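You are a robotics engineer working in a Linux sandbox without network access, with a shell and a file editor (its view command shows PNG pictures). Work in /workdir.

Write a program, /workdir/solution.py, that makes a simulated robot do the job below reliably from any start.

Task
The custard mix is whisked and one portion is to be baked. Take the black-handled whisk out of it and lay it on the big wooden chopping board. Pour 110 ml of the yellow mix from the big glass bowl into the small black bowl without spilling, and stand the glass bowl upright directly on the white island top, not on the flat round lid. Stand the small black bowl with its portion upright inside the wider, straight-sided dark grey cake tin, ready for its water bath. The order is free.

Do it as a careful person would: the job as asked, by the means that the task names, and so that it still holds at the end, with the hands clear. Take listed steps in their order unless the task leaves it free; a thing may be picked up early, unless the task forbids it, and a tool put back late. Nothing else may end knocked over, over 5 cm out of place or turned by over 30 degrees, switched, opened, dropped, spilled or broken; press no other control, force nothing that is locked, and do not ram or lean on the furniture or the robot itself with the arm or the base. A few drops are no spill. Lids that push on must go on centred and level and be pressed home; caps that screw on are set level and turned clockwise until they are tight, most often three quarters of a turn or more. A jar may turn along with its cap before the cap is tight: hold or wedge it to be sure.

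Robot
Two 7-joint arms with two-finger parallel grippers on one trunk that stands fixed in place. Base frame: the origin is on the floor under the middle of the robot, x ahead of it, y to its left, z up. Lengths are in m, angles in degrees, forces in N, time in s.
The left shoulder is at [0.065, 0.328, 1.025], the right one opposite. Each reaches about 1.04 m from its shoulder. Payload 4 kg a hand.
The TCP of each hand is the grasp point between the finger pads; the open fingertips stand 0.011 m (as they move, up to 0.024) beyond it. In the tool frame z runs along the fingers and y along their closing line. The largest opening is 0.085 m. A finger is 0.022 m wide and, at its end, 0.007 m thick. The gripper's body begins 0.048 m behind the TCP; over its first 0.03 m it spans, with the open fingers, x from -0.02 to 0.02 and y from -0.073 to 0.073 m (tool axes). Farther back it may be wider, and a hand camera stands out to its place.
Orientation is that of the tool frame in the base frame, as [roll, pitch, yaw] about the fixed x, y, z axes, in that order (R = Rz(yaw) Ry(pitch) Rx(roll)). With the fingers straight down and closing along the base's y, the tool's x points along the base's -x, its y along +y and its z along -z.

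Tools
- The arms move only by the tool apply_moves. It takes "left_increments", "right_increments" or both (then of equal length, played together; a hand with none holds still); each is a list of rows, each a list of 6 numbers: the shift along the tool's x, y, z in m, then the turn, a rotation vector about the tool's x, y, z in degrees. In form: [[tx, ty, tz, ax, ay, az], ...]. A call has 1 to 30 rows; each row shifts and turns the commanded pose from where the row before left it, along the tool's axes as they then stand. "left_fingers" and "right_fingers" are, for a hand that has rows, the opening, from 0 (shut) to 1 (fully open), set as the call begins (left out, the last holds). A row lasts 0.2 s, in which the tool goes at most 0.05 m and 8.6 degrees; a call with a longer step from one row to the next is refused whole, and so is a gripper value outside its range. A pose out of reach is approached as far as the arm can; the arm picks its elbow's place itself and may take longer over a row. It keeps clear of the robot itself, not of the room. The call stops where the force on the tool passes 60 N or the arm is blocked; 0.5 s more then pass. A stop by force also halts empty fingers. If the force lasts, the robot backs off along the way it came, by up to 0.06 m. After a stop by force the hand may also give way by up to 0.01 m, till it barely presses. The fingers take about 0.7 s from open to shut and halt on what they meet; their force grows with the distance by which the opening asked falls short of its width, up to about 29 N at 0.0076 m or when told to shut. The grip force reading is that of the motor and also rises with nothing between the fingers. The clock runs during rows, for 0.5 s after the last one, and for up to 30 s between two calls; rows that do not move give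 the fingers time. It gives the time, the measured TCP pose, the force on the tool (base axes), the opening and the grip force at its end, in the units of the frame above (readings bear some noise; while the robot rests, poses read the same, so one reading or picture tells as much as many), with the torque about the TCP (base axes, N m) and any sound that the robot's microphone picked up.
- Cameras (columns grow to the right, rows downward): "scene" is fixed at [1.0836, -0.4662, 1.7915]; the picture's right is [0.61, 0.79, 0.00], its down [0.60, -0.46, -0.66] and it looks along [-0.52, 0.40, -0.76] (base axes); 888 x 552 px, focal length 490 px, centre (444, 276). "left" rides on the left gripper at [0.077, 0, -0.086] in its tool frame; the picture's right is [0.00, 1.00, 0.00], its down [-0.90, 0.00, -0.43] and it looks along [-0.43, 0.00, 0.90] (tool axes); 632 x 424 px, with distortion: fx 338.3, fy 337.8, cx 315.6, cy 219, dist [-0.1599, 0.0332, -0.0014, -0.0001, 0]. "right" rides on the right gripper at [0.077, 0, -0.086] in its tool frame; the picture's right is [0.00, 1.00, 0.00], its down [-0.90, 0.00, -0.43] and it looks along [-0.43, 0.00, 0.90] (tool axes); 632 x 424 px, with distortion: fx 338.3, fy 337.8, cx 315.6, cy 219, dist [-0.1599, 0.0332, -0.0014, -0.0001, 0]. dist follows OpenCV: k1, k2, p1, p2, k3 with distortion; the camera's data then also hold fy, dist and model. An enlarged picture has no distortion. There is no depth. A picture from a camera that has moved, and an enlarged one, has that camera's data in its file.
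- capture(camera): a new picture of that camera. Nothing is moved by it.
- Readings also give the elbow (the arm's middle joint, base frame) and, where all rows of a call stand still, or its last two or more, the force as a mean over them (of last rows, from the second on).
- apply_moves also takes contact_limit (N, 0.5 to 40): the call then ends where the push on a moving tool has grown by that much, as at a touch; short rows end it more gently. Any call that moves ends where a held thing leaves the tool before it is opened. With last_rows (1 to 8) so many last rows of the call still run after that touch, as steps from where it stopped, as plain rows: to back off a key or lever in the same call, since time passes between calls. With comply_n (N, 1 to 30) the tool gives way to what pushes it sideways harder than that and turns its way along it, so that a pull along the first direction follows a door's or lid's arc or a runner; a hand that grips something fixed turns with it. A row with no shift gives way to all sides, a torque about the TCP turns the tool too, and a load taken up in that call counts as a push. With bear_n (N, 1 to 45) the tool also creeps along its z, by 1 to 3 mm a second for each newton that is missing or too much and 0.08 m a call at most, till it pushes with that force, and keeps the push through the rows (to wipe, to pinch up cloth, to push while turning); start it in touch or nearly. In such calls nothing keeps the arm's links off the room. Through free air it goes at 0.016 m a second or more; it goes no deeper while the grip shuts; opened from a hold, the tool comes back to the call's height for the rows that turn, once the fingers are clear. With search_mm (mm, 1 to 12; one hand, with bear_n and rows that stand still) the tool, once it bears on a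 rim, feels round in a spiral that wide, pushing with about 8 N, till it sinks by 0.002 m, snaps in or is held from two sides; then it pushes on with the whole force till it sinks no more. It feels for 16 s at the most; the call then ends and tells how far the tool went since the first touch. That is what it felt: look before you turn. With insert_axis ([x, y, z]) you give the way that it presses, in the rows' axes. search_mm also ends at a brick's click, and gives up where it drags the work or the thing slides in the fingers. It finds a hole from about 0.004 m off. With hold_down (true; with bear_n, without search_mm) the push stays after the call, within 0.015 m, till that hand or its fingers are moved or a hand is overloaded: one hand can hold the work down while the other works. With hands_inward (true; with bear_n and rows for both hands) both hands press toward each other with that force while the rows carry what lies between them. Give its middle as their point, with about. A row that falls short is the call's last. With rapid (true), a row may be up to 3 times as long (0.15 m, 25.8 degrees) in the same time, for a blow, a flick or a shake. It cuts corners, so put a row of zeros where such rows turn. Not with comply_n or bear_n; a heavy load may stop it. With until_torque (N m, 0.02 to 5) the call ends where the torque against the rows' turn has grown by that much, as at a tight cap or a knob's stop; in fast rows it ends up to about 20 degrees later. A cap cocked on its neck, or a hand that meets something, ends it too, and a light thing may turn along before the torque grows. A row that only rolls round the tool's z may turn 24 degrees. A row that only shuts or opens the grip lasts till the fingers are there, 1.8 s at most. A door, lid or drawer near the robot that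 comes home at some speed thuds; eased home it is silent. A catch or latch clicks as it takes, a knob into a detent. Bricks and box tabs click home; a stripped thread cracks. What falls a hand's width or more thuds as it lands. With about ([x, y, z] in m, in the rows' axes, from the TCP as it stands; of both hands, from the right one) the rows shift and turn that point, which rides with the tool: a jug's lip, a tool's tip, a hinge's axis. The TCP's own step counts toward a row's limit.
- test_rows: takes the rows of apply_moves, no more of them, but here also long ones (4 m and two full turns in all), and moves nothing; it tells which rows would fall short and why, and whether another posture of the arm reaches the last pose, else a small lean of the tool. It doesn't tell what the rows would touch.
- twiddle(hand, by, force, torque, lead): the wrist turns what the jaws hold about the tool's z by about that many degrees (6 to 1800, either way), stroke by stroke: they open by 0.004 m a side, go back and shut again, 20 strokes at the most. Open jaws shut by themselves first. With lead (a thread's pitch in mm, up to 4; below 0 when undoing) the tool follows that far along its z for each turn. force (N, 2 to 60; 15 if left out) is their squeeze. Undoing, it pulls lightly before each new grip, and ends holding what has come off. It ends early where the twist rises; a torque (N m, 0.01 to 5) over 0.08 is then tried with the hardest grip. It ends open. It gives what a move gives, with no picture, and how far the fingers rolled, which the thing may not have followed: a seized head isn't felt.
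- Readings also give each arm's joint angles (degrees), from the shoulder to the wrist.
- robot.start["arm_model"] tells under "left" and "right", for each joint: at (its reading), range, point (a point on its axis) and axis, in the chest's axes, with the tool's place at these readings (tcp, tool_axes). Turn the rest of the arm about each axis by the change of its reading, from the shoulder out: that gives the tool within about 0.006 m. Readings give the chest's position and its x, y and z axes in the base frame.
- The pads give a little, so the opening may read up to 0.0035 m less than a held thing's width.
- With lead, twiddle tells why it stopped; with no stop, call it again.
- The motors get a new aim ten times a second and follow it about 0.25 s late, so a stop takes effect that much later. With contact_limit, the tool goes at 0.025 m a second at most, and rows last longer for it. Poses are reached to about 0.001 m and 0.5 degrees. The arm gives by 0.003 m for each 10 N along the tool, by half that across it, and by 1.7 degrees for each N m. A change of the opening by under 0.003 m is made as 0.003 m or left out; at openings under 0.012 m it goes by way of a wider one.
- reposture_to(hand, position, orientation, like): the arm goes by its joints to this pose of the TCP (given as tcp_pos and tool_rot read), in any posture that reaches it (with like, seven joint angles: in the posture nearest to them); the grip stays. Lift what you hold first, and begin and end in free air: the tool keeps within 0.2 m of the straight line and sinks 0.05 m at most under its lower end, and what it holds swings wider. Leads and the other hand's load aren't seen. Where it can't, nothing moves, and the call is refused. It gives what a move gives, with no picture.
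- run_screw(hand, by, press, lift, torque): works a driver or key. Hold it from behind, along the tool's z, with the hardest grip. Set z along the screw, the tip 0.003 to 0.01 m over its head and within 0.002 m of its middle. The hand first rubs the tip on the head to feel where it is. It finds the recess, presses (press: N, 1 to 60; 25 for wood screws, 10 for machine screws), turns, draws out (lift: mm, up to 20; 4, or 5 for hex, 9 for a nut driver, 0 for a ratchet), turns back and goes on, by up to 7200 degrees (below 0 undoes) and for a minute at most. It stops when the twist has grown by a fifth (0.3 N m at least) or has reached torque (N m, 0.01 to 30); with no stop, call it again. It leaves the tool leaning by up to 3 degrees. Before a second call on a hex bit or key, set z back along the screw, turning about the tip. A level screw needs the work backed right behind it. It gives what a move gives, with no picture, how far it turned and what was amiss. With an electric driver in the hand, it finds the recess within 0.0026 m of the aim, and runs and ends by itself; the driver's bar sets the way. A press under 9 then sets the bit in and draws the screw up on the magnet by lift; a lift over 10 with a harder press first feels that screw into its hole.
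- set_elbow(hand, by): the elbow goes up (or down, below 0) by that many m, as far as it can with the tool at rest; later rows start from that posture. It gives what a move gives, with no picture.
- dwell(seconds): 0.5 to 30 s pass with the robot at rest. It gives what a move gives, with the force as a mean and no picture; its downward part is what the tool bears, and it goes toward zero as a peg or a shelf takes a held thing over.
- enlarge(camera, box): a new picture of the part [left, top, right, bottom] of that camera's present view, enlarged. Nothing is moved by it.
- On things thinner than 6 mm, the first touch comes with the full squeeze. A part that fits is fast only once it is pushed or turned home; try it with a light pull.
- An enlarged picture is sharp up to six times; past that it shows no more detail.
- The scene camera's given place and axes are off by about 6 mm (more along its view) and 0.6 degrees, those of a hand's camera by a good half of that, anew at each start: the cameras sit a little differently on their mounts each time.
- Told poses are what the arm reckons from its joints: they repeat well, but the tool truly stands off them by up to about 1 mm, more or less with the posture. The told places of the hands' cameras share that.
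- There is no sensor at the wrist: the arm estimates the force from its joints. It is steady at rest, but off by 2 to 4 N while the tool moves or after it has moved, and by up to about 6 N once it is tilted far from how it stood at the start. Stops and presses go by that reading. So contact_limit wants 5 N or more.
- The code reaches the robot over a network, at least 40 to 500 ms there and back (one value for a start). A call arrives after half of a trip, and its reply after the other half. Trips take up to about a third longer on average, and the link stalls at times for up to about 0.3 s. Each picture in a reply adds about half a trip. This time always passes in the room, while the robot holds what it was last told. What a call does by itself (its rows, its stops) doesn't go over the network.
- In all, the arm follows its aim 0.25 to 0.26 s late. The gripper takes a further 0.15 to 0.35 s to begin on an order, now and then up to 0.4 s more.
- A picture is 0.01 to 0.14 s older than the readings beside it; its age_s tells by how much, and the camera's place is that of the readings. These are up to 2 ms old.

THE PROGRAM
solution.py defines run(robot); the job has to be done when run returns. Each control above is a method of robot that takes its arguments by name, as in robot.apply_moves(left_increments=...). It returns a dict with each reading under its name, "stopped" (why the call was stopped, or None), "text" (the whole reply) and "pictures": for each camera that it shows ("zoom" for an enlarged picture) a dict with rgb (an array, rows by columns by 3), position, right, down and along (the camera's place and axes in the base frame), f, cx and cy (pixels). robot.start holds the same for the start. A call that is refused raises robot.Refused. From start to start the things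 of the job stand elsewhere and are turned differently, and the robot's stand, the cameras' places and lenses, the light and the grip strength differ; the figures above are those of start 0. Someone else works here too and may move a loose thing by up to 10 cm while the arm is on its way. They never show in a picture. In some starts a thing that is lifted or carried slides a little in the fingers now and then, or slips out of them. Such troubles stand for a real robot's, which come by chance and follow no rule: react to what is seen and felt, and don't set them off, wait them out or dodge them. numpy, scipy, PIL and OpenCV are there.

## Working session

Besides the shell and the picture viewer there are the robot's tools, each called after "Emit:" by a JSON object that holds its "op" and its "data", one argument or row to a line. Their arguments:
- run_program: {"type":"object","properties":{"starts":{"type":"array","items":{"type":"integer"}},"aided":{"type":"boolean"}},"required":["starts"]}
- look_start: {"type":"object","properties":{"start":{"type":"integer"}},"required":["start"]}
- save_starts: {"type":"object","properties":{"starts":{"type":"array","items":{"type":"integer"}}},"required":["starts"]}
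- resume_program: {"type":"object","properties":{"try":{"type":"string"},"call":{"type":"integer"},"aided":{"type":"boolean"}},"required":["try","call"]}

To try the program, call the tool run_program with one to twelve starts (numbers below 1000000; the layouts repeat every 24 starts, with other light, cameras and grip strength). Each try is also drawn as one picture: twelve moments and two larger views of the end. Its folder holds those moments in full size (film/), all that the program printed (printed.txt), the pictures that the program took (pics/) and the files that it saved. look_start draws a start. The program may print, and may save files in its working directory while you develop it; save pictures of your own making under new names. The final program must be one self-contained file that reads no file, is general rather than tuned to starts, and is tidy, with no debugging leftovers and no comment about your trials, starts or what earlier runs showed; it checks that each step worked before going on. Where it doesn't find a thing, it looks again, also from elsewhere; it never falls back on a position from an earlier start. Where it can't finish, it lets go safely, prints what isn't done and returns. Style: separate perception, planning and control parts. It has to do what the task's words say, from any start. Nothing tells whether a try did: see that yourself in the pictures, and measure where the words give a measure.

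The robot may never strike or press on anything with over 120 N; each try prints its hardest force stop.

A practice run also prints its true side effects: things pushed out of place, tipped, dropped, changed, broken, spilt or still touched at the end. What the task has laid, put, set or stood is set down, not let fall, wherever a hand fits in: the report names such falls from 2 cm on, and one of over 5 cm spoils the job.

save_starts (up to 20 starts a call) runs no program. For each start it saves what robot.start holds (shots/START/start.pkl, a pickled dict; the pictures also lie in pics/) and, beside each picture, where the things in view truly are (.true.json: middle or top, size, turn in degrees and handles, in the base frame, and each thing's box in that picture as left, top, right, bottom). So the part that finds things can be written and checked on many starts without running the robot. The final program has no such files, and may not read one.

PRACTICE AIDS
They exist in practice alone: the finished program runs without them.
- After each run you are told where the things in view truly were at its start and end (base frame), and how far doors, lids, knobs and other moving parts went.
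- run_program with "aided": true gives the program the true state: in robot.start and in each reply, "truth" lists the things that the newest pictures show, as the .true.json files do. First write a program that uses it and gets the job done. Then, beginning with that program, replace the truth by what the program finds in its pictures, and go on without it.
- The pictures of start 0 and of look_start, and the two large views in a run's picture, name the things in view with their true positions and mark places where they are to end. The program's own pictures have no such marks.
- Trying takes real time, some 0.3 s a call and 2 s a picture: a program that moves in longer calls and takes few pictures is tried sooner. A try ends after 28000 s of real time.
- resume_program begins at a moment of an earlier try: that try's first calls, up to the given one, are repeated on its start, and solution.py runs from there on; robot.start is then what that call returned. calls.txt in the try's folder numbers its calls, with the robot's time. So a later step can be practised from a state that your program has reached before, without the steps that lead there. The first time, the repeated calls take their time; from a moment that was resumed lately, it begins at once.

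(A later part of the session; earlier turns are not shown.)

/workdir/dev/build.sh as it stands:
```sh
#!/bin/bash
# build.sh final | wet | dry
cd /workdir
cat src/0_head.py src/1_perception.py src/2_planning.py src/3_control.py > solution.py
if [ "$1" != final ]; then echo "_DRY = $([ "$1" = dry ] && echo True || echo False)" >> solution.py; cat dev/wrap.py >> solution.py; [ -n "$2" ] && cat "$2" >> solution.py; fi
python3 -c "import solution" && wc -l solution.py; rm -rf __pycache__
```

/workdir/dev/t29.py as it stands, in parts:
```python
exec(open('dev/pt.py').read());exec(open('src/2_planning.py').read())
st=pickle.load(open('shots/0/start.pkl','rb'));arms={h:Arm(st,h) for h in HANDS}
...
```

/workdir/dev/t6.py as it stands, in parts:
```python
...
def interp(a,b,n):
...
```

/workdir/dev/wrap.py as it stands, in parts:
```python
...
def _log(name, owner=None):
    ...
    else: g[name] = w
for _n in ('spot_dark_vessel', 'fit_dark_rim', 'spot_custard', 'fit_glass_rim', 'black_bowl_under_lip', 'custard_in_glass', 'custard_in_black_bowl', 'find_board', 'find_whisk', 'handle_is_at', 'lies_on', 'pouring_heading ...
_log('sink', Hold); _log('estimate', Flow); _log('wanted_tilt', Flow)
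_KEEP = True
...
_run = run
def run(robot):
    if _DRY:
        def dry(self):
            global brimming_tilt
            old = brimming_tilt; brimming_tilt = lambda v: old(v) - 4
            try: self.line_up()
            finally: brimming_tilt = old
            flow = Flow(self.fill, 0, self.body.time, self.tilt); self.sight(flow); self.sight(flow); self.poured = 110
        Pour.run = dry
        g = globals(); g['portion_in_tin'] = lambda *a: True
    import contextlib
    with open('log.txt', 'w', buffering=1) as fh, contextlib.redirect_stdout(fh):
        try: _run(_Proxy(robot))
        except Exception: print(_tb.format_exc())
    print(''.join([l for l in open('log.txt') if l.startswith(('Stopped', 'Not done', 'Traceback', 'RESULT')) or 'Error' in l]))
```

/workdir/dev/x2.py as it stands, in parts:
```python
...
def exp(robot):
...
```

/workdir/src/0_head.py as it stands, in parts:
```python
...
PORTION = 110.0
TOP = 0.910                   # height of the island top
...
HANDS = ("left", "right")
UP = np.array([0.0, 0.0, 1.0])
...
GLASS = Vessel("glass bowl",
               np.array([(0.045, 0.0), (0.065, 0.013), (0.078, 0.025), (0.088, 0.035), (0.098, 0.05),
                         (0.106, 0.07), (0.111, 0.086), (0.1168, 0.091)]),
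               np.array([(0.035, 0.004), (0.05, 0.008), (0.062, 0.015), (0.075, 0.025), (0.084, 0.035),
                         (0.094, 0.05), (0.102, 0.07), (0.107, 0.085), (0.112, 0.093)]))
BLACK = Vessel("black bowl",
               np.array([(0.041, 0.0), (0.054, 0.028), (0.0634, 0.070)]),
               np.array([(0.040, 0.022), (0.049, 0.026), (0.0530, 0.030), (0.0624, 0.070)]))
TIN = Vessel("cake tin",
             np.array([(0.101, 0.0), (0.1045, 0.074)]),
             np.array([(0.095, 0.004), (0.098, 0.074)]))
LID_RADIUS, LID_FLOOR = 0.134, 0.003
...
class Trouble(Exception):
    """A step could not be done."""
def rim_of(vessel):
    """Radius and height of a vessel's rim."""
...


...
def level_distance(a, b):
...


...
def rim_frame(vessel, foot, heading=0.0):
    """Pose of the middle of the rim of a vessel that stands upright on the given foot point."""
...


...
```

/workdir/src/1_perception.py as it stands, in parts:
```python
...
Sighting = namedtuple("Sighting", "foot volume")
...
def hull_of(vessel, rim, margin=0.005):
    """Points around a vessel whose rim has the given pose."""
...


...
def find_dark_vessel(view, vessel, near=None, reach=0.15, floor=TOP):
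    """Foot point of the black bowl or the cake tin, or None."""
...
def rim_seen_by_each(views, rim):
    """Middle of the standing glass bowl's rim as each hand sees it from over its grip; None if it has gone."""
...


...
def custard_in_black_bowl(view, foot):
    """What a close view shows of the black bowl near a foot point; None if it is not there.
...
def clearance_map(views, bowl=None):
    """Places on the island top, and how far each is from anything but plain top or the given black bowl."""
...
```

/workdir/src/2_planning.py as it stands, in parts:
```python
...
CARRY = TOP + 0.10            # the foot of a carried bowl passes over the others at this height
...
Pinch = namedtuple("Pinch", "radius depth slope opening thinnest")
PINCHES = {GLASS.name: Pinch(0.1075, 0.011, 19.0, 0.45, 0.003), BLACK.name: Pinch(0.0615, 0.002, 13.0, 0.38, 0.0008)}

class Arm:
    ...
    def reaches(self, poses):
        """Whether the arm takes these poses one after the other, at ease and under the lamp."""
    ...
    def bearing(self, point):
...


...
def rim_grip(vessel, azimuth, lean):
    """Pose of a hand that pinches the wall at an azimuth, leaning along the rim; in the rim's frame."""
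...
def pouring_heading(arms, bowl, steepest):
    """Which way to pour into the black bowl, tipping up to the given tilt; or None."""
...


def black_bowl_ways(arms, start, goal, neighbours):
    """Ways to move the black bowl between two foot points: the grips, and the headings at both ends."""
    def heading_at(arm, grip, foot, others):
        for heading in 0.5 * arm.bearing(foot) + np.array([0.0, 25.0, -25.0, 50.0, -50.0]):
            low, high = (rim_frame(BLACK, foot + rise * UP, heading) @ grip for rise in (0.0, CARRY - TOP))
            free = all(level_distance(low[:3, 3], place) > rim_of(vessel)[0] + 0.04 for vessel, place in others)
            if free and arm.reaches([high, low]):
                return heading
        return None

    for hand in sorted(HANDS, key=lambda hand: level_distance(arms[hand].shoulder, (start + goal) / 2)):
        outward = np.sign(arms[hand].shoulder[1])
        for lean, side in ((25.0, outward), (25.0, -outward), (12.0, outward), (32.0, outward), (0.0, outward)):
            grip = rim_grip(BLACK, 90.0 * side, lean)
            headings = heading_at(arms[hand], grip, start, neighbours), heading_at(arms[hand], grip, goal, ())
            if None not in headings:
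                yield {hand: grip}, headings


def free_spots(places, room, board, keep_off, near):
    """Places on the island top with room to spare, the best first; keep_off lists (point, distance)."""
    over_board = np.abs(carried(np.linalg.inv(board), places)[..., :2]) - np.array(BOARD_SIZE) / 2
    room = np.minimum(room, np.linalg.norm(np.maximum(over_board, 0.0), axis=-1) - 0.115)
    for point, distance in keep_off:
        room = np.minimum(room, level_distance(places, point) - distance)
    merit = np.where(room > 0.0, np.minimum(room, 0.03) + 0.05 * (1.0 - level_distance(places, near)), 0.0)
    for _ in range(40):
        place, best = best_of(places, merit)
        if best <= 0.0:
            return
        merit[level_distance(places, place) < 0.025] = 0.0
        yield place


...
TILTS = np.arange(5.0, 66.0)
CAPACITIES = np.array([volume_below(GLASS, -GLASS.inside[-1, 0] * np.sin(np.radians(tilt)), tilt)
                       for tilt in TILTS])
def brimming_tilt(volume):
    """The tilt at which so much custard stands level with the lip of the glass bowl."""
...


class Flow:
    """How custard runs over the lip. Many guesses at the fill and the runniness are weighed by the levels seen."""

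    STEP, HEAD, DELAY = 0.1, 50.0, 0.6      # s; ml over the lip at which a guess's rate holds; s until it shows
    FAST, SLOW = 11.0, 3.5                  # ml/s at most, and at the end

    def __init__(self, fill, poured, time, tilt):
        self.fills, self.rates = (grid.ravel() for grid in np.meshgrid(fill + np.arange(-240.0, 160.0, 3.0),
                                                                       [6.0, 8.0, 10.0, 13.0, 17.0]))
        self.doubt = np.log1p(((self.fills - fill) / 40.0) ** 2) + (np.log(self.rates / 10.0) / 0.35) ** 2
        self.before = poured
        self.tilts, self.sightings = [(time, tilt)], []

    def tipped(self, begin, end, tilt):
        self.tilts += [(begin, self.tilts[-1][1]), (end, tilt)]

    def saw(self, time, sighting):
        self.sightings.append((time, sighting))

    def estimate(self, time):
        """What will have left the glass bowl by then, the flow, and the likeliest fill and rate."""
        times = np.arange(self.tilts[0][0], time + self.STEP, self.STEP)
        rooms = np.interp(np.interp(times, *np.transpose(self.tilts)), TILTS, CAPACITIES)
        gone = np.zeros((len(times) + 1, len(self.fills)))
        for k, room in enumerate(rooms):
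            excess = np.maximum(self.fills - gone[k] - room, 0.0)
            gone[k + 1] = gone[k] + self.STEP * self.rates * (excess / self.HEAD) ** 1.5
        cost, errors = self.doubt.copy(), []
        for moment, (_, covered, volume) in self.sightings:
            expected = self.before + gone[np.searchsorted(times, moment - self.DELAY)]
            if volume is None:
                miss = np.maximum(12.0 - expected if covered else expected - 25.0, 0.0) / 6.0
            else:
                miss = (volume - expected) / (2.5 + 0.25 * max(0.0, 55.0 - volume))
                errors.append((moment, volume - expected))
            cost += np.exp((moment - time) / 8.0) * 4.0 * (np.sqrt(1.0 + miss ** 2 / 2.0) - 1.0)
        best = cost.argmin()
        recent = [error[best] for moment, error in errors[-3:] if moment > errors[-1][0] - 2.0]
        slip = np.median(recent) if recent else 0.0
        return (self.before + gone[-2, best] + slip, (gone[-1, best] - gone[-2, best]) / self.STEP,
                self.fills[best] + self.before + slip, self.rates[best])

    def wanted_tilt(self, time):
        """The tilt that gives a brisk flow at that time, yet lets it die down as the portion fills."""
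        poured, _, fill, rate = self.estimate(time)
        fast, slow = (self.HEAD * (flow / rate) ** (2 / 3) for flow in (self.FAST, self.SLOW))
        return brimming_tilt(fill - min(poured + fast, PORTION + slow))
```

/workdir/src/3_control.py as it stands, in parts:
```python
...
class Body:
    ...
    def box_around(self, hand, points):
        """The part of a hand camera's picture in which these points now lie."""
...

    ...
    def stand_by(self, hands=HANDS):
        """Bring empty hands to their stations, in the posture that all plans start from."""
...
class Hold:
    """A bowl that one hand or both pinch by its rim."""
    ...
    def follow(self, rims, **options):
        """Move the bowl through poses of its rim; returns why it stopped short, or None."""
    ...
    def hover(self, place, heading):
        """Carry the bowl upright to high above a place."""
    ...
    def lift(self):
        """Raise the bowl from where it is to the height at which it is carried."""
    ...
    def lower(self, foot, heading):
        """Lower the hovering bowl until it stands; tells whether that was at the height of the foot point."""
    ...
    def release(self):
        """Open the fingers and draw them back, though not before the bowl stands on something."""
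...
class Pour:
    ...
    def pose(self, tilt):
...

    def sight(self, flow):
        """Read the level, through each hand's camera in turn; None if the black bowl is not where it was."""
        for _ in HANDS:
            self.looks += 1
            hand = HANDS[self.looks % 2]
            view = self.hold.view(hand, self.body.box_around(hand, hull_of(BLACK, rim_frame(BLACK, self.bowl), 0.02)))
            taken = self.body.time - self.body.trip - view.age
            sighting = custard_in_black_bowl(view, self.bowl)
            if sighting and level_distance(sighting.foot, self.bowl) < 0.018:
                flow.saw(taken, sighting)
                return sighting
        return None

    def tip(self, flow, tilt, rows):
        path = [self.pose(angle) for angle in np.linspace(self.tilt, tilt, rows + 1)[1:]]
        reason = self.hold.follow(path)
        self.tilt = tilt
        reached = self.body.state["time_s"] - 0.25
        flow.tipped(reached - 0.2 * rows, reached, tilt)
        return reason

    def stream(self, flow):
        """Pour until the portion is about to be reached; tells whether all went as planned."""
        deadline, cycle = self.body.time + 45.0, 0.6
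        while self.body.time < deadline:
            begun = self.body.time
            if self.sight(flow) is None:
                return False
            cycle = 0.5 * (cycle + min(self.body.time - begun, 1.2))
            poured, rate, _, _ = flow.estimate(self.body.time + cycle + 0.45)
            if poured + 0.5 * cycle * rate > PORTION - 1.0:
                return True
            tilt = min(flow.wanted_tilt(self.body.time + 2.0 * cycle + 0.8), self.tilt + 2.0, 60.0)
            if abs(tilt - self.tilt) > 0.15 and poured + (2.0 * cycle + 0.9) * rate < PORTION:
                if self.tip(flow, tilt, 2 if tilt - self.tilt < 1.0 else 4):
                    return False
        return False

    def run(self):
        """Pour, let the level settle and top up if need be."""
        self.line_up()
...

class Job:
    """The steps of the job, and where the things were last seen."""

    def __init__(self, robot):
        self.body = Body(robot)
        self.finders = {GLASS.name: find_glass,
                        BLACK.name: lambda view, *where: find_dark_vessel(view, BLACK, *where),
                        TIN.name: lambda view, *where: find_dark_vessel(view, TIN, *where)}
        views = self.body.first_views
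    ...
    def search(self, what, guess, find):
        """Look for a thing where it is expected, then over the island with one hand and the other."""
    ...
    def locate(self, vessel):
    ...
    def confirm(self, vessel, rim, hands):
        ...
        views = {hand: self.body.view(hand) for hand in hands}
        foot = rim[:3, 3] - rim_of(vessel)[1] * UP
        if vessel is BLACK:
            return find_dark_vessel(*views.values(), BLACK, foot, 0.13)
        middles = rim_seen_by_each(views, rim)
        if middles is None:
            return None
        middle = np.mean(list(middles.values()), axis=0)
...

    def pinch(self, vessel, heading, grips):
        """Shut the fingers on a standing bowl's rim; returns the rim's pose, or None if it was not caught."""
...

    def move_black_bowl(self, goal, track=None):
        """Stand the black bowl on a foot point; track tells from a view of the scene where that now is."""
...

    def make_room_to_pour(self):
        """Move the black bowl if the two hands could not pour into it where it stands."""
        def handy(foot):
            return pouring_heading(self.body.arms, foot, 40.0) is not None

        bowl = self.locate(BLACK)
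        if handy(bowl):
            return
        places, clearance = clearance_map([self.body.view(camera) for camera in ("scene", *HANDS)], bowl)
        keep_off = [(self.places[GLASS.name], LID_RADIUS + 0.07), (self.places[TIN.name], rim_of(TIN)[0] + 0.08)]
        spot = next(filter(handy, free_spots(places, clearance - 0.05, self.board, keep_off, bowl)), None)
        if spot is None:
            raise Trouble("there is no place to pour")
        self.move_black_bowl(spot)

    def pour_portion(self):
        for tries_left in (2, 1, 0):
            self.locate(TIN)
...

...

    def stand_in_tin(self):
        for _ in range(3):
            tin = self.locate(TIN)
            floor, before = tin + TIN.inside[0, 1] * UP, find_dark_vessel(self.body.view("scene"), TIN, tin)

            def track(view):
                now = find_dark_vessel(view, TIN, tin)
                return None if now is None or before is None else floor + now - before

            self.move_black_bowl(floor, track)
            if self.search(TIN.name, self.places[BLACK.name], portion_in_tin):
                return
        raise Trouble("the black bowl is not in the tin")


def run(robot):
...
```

```bash
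cd /workdir; python3 - <<'EOF'
s=open('src/2_planning.py').read()
a=s.index('class Flow:')
s=s[:a]+'''class Flow:
    """How custard runs over the lip. Many guesses at the fill and the runniness are weighed by the levels seen."""

    STEP, HEAD = 0.1, 50.0        # s; ml over the lip at which a guess's rate holds
    DELAY, LAG = 0.5, 1.1         # s until the custard lands, and s in which it spreads to the far wall
    CLING = 50.0                  # ml that stand over the lip without running
    BRISK, LAST = 32.0, 8.0       # ml that may be about to run: at most, and as the portion is reached

    def __init__(self, fill, poured, time, tilt):
        errors, rates = np.meshgrid(np.arange(-170.0, 150.0, 1.5), [20.0, 30.0, 45.0])
        self.fills, self.rates = fill - self.CLING + errors.ravel(), rates.ravel()
        self.doubt = 4.0 * np.log1p((errors.ravel() / 75.0) ** 2) + (np.log(self.rates / 30.0) / 0.4) ** 2
        self.before = poured
        self.tilts, self.levels = [(time, tilt)], []

    def tipped(self, begin, end, tilt):
        self.tilts += [(begin, self.tilts[-1][1]), (end, tilt)]

    def saw(self, time, volume):
        """Note a level; none to be seen means that the floor is still bare, unless it was covered before."""
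        if volume is not None or max([self.before, *(level or 0.0 for _, level in self.levels)]) < 30.0:
            self.levels.append((time, volume))

    def guesses(self, time):
        """For each guess: what it has in the black bowl or on the way by then, and how badly it fits."""
        times = np.arange(self.tilts[0][0], time + self.STEP, self.STEP)
        rooms = np.interp(np.interp(times, *np.transpose(self.tilts)), TILTS, CAPACITIES)
        gone, shown = np.zeros(len(self.fills)), [np.zeros(len(self.fills))]
        for room in rooms:
            gone += self.STEP * self.rates * (np.maximum(self.fills - gone - room, 0.0) / self.HEAD) ** 1.5
            shown.append(shown[-1] + (gone - shown[-1]) * self.STEP / self.LAG)
        cost = self.doubt.copy()
        for moment, volume in self.levels:
            expected = self.before + shown[np.searchsorted(times, moment - self.DELAY)]
            if volume is None:
                miss = np.maximum(expected - 24.0, 0.0) / 4.0
            else:
                miss = (volume + 0.25 * max(0.0, 60.0 - volume) - expected) / (3.0 + 0.15 * max(0.0, 60.0 - volume))
            cost += np.exp((moment - time) / 10.0) * 4.0 * (np.sqrt(1.0 + miss ** 2 / 2.0) - 1.0)
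        return self.before + gone, cost - cost.min()

    def poured(self, time):
        """What will be in the black bowl if the flow is cut at that time."""
        poured, cost = self.guesses(time)
        return float(np.average(poured, weights=np.exp(-cost / 2.0)))

    def wanted_tilt(self, time):
        """A tilt for that time that pours neither too fast nor too much, even by the fullest likely guess."""
        poured, cost = self.guesses(time)
        fullest = np.argmax(np.where(cost < 2.0, self.fills, 0.0))
        aim = min(poured[fullest] + self.BRISK, PORTION + self.LAST)
        return brimming_tilt(self.fills[fullest] + self.before - aim)
'''
a=s.index('def black_bowl_ways');b=s.index('def free_spots')
s=s[:a]+'''def black_bowl_heading(arms, grips, foot, neighbours=()):
    """Which way the hands face when they take up or put down the black bowl there; or None."""
    facing = np.mean([0.5 * arms[hand].bearing(foot) for hand in grips])
    for heading in facing + np.array([0.0, 12.0, -12.0, 25.0, -25.0, 50.0, -50.0]):
        high, low = (rim_frame(BLACK, np.append(foot[:2], height), heading) for height in (CARRY, foot[2]))
        free = all(level_distance((low @ grip)[:3, 3], place) > rim_of(vessel)[0] + 0.04
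                   for grip in grips.values() for vessel, place in neighbours)
        if free and all(arms[hand].reaches([high @ grip, low @ grip]) for hand, grip in grips.items()):
            return heading
    return None


def black_bowl_ways(arms, start, goal, neighbours):
    """Grips that can move the black bowl between two foot points, with the heading at the start.

    Two hands are steadier, so they come first. The far hand reaches farther the more it leans.
    """
    near, far = sorted(HANDS, key=lambda hand: level_distance(arms[hand].shoulder, (start + goal) / 2))
    side = np.sign(arms[near].shoulder[1])
    choices = [{near: rim_grip(BLACK, 72.0 * side, 20.0), far: rim_grip(BLACK, -72.0 * side, lean)}
               for lean in (35.0, 45.0, 51.0, 57.0)]
    choices += [{hand: rim_grip(BLACK, 90.0 * outward, lean)} for hand, outer in ((near, side), (far, -side))
                for lean, outward in ((25.0, outer), (25.0, -outer), (12.0, outer), (32.0, outer), (0.0, outer))]
    for grips in choices:
        heading = black_bowl_heading(arms, grips, start, neighbours)
        if heading is not None and black_bowl_heading(arms, grips, goal) is not None:
            yield grips, heading


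'''+s[b:]
s=s.replace('Pinch(0.1075, 0.011, 19.0','Pinch(0.1066, 0.014, 19.0')
open('src/2_planning.py','w').write(s)

s=open('src/3_control.py').read()
a=s.index('    def sight(self, flow):');b=s.index('class Job:')
s=s[:a]+'''    def sight(self, flow):
        """Read the level, through each hand's camera in turn; None if the black bowl is not where it was."""
        for _ in HANDS:
            self.looks += 1
            hand = HANDS[self.looks % 2]
            view = self.hold.view(hand, self.body.box_around(hand, hull_of(BLACK, rim_frame(BLACK, self.bowl), 0.02)))
            taken = self.body.time - self.body.trip - view.age
            sighting = custard_in_black_bowl(view, self.bowl)
            if sighting and level_distance(sighting.foot, self.bowl) < 0.018:
                flow.saw(taken, sighting.volume)
                return sighting
        return None

    def tip(self, flow, tilt, rows):
        path = [self.pose(angle) for angle in np.linspace(self.tilt, tilt, rows + 1)[1:]]
        reason = self.hold.follow(path)
        self.tilt = tilt
        reached = self.body.state["time_s"] - 0.25
        flow.tipped(reached - 0.2 * rows, reached, tilt)
        return reason

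    def stream(self, flow):
        """Pour until the portion is about to be reached; tells whether all went as planned."""
        deadline = self.body.time + 60.0
        while self.body.time < deadline:
            if self.sight(flow) is None:
                return False
            if flow.poured(self.body.time + self.body.trip + 0.6) > PORTION - 1.0:
                return True
            tilt = min(flow.wanted_tilt(self.body.time + self.body.trip + 1.2), self.tilt + 2.0, 60.0)
            if not -0.3 < tilt - self.tilt < 0.12 and self.tip(flow, tilt, 2 if tilt - self.tilt < 1.0 else 4):
                return False
        return False

    def settle(self, flow):
        """Cut the flow, let the lip drain and the custard come to rest, and measure it."""
        self.tip(flow, self.tilt - 5.0, 3)
        self.body.wait(2.5)
        volumes = [sighting.volume for sighting in (self.sight(flow) for _ in HANDS) if sighting and sighting.volume]
        expected = flow.poured(self.body.time)
        self.poured = float(np.median([*volumes, expected])) if len(volumes) == 2 else max([*volumes, expected])

    def run(self):
        """Pour, and top up if need be."""
        self.line_up()
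        flow = Flow(self.fill, self.poured, self.body.time, self.tilt)
        for _ in range(3):
            steady = self.stream(flow)
            self.settle(flow)
            if self.poured > PORTION - 6.0:
                return
            if not steady:
                raise Trouble("the pour was broken off")


'''+s[b:]
a=s.index('    def move_black_bowl');b=s.index('    def make_room_to_pour')
s=s[:a]+'''    def set_black_bowl(self, hold, goal, track):
        """Lower the held black bowl onto a foot point; returns where it stands, or None if it is still held up."""
        for _ in range(3):
            heading = black_bowl_heading(self.body.arms, hold.grips, goal)
            if heading is None:
                break
            hold.lift()
            hold.hover(goal, heading)
            seen = track(hold) if track else None
            if seen is not None and level_distance(seen, goal) > 0.008:
                goal = seen
            elif hold.lower(goal, heading):
                return goal
        return None

    def move_black_bowl(self, goal, attempt, track=None):
        """Stand the black bowl on a foot point, or else back where it was; track tells where that point now is."""
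        start = self.locate(BLACK)
        neighbours = [(vessel, self.places[vessel.name]) for vessel in (GLASS, TIN)]
        ways = list(islice(black_bowl_ways(self.body.arms, start, goal, neighbours), 1 + attempt ** 2 // 2))
        if not ways:
            raise Trouble("the black bowl stands out of reach")
        grips, heading = ways[-1]
        self.body.stand_by([hand for hand in HANDS if hand not in grips])
        rim = self.pinch(BLACK, heading, grips)
        if rim is None:
            return
        hold = Hold(self.body, BLACK, grips, rim)
        with suppress(Trouble):
            if self.set_black_bowl(hold, goal, track) is None:
                self.set_black_bowl(hold, self.places[BLACK.name], None)
        self.places[BLACK.name] = np.append(hold.rim[:2, 3], TOP)
        hold.release()

'''+s[b:]
a=s.index('    def make_room_to_pour');b=s.index('    def pour_portion')
s=s[:a]+'''    def make_room_to_pour(self):
        """Move the black bowl if the two hands could not pour into it where it stands."""
        def handy(foot):
            return pouring_heading(self.body.arms, foot, 40.0) is not None

        for attempt in range(4):
            bowl = self.locate(BLACK)
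            if handy(bowl):
                return
            places, clearance = clearance_map([self.body.view(camera) for camera in ("scene", *HANDS)], bowl)
            keep_off = [(self.places[GLASS.name], LID_RADIUS + 0.07), (self.places[TIN.name], rim_of(TIN)[0] + 0.08)]
            spot = next(filter(handy, free_spots(places, clearance - 0.05, self.board, keep_off, bowl)), None)
            if spot is not None:
                self.move_black_bowl(spot, attempt)
        raise Trouble("there is no place to pour")

'''+s[b:]
a=s.index('    def stand_in_tin');b=s.index('def run(robot)')
s=s[:a]+'''    def stand_in_tin(self):
        def track(hold):
            now = find_dark_vessel(hold.view("scene"), TIN, tin)
            return None if now is None or before is None else floor + now - before

        for attempt in range(5):
            tin = self.locate(TIN)
            floor, before = tin + TIN.inside[0, 1] * UP, find_dark_vessel(self.body.view("scene"), TIN, tin)
            self.move_black_bowl(floor, attempt, track)
            if self.search(TIN.name, self.places[BLACK.name], portion_in_tin):
                return
        raise Trouble("the black bowl could not be stood in the cake tin")


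'''+s[b:]
open('src/3_control.py','w').write(s)
s=open('dev/wrap.py').read()
s=s.replace("_log('estimate', Flow)","_log('poured', Flow)").replace("'pouring_heading',","'pouring_heading', 'black_bowl_heading',")
open('dev/wrap.py','w').write(s)
EOF
cat > dev/psim.py <<'EOF'
import sys,time
for f in('0_head','1_perception','2_planning','3_control'): exec(open(f'src/{f}.py').read())
class World:
    def __init__(s,rng,fill,err,rate,expo,trip,lag,before):
        s.rng,s.fill,s.rate,s.expo,s.trip,s.lag=rng,fill+err+before,rate,expo,trip,lag
        s.t=0;s.gone=s.shown=before;s.hist=[(0,before)];s.tl=[(0,brimming_tilt(fill)-2)];s.state={'time_s':0};s.peak=0;s.flowing=0;s.q=0
    def adv(s,d):
        for _ in range(int(round(d/.02))):
            s.t+=.02;tilt=np.interp(s.t,*np.transpose(s.tl));E=max(0,s.fill-s.gone-np.interp(tilt,TILTS,CAPACITIES));q=s.rate*(E/50)**s.expo
            s.gone+=.02*q;s.peak=max(s.peak,q);s.flowing+=.02*(q>.05);s.shown+=(s.gone-s.shown)*.02/s.lag;s.hist.append((s.t,s.shown))
    @property
    def time(s): return s.t
    def wait(s,d): s.adv(d+s.trip)
class P(Pour):
    def __init__(s,w,fill): s.body=w;s.fill=fill;s.tilt=w.tl[0][1];s.poured=w.gone;s.looks=0;s.bias=w.rng.normal(0,1.5,2)
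    def line_up(s): pass
    def sight(s,flow):
        w=s.body;w.adv(w.trip/2);s.looks+=1;v=np.interp(w.t-.5-.07,*np.transpose(w.hist));taken=w.t-.07;w.adv(w.trip+.2)
        vol=None if v<w.rng.uniform(22,32) or w.rng.random()<.05 else v-.33*max(0,60-v)+s.bias[s.looks%2]+w.rng.normal(0,3)
        flow.saw(taken,vol)
        if V: print('%5.1f tilt %.2f true %5.1f seen %s'%(w.t,s.tilt,w.gone,vol and round(vol)),np.round(flow.poured(w.t),1))
        return Sighting(None,vol)
    def tip(s,flow,tilt,rows):
        w=s.body;w.adv(w.trip/2);w.tl+=[(w.t+.25,s.tilt),(w.t+.25+.2*rows,tilt+w.rng.normal(0,.04))];w.adv(.2*rows+.5);s.tilt=tilt;r=w.t-.25;flow.tipped(r-.2*rows,r,tilt);w.adv(w.trip/2)
V=len(sys.argv)>2;before=float(sys.argv[1])
R=[]
for k in ([int(sys.argv[2])] if V else range(50)):
    rng=np.random.default_rng(k);a=(rng.uniform(450,720),rng.normal(-50,45),32*np.exp(rng.normal(0,.35)),rng.uniform(1.0,1.6),rng.uniform(.05,.65),rng.uniform(.8,1.6),before)
    w=World(rng,*a);p=P(w,a[0])
    try: p.run();m=''
    except Trouble as e: m=str(e)
    w.adv(2);R.append((w.gone,w.t,w.flowing,w.peak))
    if abs(w.gone-110)>5 or m or V: print(k,np.round(a,2),'-> %.1f told %.1f t %.1f peak %.0f'%(w.gone,p.poured,w.t,w.peak),m)
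print(np.mean(R,0),np.std(R,0))
EOF
python3 dev/psim.py 0 & python3 dev/psim.py 85 > /tmp/p2; wait; cat /tmp/p2; python3 dev/psim.py 0 3
```

```text
0 [ 6.2198e+02 -5.5940e+01  4.0040e+01  1.0100e+00  5.4000e-01  1.5300e+00
  0.0000e+00] -> 103.3 told 107.2 t 36.8 peak 18 
13 [ 6.8350e+02 -1.8852e+02  4.4750e+01  1.1600e+00  1.0000e-01  1.5600e+00
  0.0000e+00] -> 105.0 told 108.6 t 42.4 peak 15 
21 [6.609e+02 1.798e+01 1.712e+01 1.050e+00 4.300e-01 1.580e+00 0.000e+00] -> 117.4 told 115.6 t 27.5 peak 14 
37 [ 6.4012e+02 -7.0630e+01  2.0200e+01  1.4200e+00  2.4000e-01  1.1600e+00
  0.0000e+00] -> 117.6 told 114.3 t 38.7 peak 12 
[109.67474898  35.7948      20.2992      15.44652891] [2.94060767 6.9866751  2.64963985 2.83998197]
6 [595.3   29.94  13.09   1.22   0.64   1.31  85.  ] -> 116.6 told 117.9 t 16.2 peak 10 
11 [4.8471e+02 1.1190e+01 4.9130e+01 1.0200e+00 1.4000e-01 1.5400e+00
 8.5000e+01] -> 118.4 told 120.2 t 11.9 peak 22 
20 [5.2562e+02 4.1700e+00 5.2180e+01 1.3100e+00 3.0000e-01 8.6000e-01
 8.5000e+01] -> 116.1 told 115.0 t 14.6 peak 17 
21 [6.609e+02 1.798e+01 1.712e+01 1.050e+00 4.300e-01 1.580e+00 8.500e+01] -> 118.9 told 118.2 t 16.3 peak 10 
49 [5.4797e+02 1.2220e+01 3.4790e+01 1.3700e+00 4.4000e-01 8.1000e-01
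 8.5000e+01] -> 115.2 told 115.7 t 15.6 peak 15 
[110.31632777  29.4696      10.1724       8.1415385 ] [ 2.84112738 11.50450502  3.54310799  3.72009223]
  0.4 tilt 28.01 true   0.0 seen None 0.0
  2.1 tilt 30.01 true   0.0 seen None 1.9
  3.5 tilt 30.77 true   0.0 seen None 4.6
  4.9 tilt 31.33 true   0.0 seen None 6.3
  6.3 tilt 31.87 true   0.0 seen None 9.2
  7.7 tilt 32.43 true   0.0 seen None 13.1
  9.0 tilt 33.00 true   0.0 seen None 17.4
 10.4 tilt 33.37 true   0.0 seen None 19.0
 11.8 tilt 33.83 true   0.0 seen None 19.7
 13.2 tilt 34.32 true   0.0 seen None 21.0
 14.6 tilt 34.80 true   0.0 seen None 22.4
 15.9 tilt 35.31 true   0.0 seen None 23.0
 17.3 tilt 35.83 true   2.6 seen None 23.3
 18.7 tilt 36.38 true  11.5 seen None 23.2
 20.1 tilt 36.94 true  22.8 seen None 23.8
 21.5 tilt 37.51 true  34.0 seen None 25.4
 22.8 tilt 38.11 true  47.3 seen None 27.4
 24.2 tilt 38.74 true  61.2 seen 29 51.8
 25.6 tilt 39.38 true  74.7 seen 55 71.6
 27.0 tilt 40.04 true  88.1 seen 63 82.8
 28.4 tilt 40.36 true  98.1 seen 79 93.9
 28.7 tilt 40.36 true  99.9 seen 84 96.8
 29.1 tilt 40.36 true 101.4 seen 88 98.6
 29.4 tilt 40.36 true 102.6 seen 82 98.9
 29.8 tilt 40.36 true 103.6 seen 96 101.0
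 30.2 tilt 40.36 true 104.5 seen 86 100.9
 30.5 tilt 40.36 true 105.2 seen 95 102.2
 30.9 tilt 40.36 true 105.8 seen 97 103.0
 31.2 tilt 40.36 true 106.3 seen 100 104.3
 31.6 tilt 40.36 true 106.7 seen 104 105.6
 32.0 tilt 40.36 true 107.1 seen 106 107.1
 32.3 tilt 40.36 true 107.4 seen 98 106.8
 32.7 tilt 40.36 true 107.7 seen 100 106.3
 33.0 tilt 40.36 true 107.9 seen 103 106.6
 33.4 tilt 40.36 true 108.2 seen 100 106.1
 34.8 tilt 40.67 true 110.4 seen 105 108.6
 39.0 tilt 35.67 true 111.0 seen 113 110.3
 39.3 tilt 35.67 true 111.0 seen 108 109.6
3 [ 4.7313e+02 -1.6500e+02  3.7040e+01  1.3500e+00  1.1000e-01  1.1500e+00
  0.0000e+00] -> 111.0 told 109.6 t 41.3 peak 14 
[110.98851443  41.32        18.76        13.78101872] [0. 0. 0. 0.]
```

```bash
cd /workdir; python3 - <<'EOF'
s=open('src/2_planning.py').read()
a=s.index('    choices = [{near:');b=s.index('def free_spots')
s=s[:a]+'''    pairs = [{near: rim_grip(BLACK, 72.0 * side, 20.0), far: rim_grip(BLACK, -72.0 * side, lean)}
             for lean in (35.0, 45.0, 51.0, 57.0)]
    singles = [{hand: rim_grip(BLACK, 90.0 * outward, lean)} for hand, outer in ((near, side), (far, -side))
               for lean, outward in ((25.0, outer), (25.0, -outer), (12.0, outer), (32.0, outer), (0.0, outer))]

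    def ways(choices):
        for grips in choices:
            heading = black_bowl_heading(arms, grips, start, neighbours)
            if heading is not None and black_bowl_heading(arms, grips, goal) is not None:
                yield grips, heading

    return chain(islice(ways(pairs), 1), ways(singles))


'''+s[b:]
open('src/2_planning.py','w').write(s)
s=open('src/3_control.py').read()
s=s.replace("1 + attempt ** 2 // 2","1 + attempt // 2")
a=s.index('        if vessel is BLACK:\n            return find_dark_vessel(*views')
b=s.index('        middles = rim_seen_by_each(views, rim)')
s=s[:a]+'''        if vessel is BLACK:
            feet = [find_dark_vessel(view, BLACK, foot, 0.13) for view in views.values()]
            feet = [seen for seen in feet if seen is not None]
            return np.mean(feet, axis=0) if feet and level_distance(feet[0], feet[-1]) < 0.02 else None
'''+s[b:]
s=s.replace('''            now = find_dark_vessel(hold.view("scene"), TIN, tin)
''','''            now = find_dark_vessel(hold.view("scene"), TIN, tin)
''')
open('src/3_control.py','w').write(s)
EOF
cat > dev/x3.py <<'EOF'
_hv = Hold.view
def _v(self, camera, box=None):
    if self.vessel is BLACK and camera == 'scene':
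        for h in self.hands: _hv(self, h)
    return _hv(self, camera, box)
Hold.view = _v
EOF
dev/build.sh dry dev/x3.py
```

```text
1643 solution.py
```

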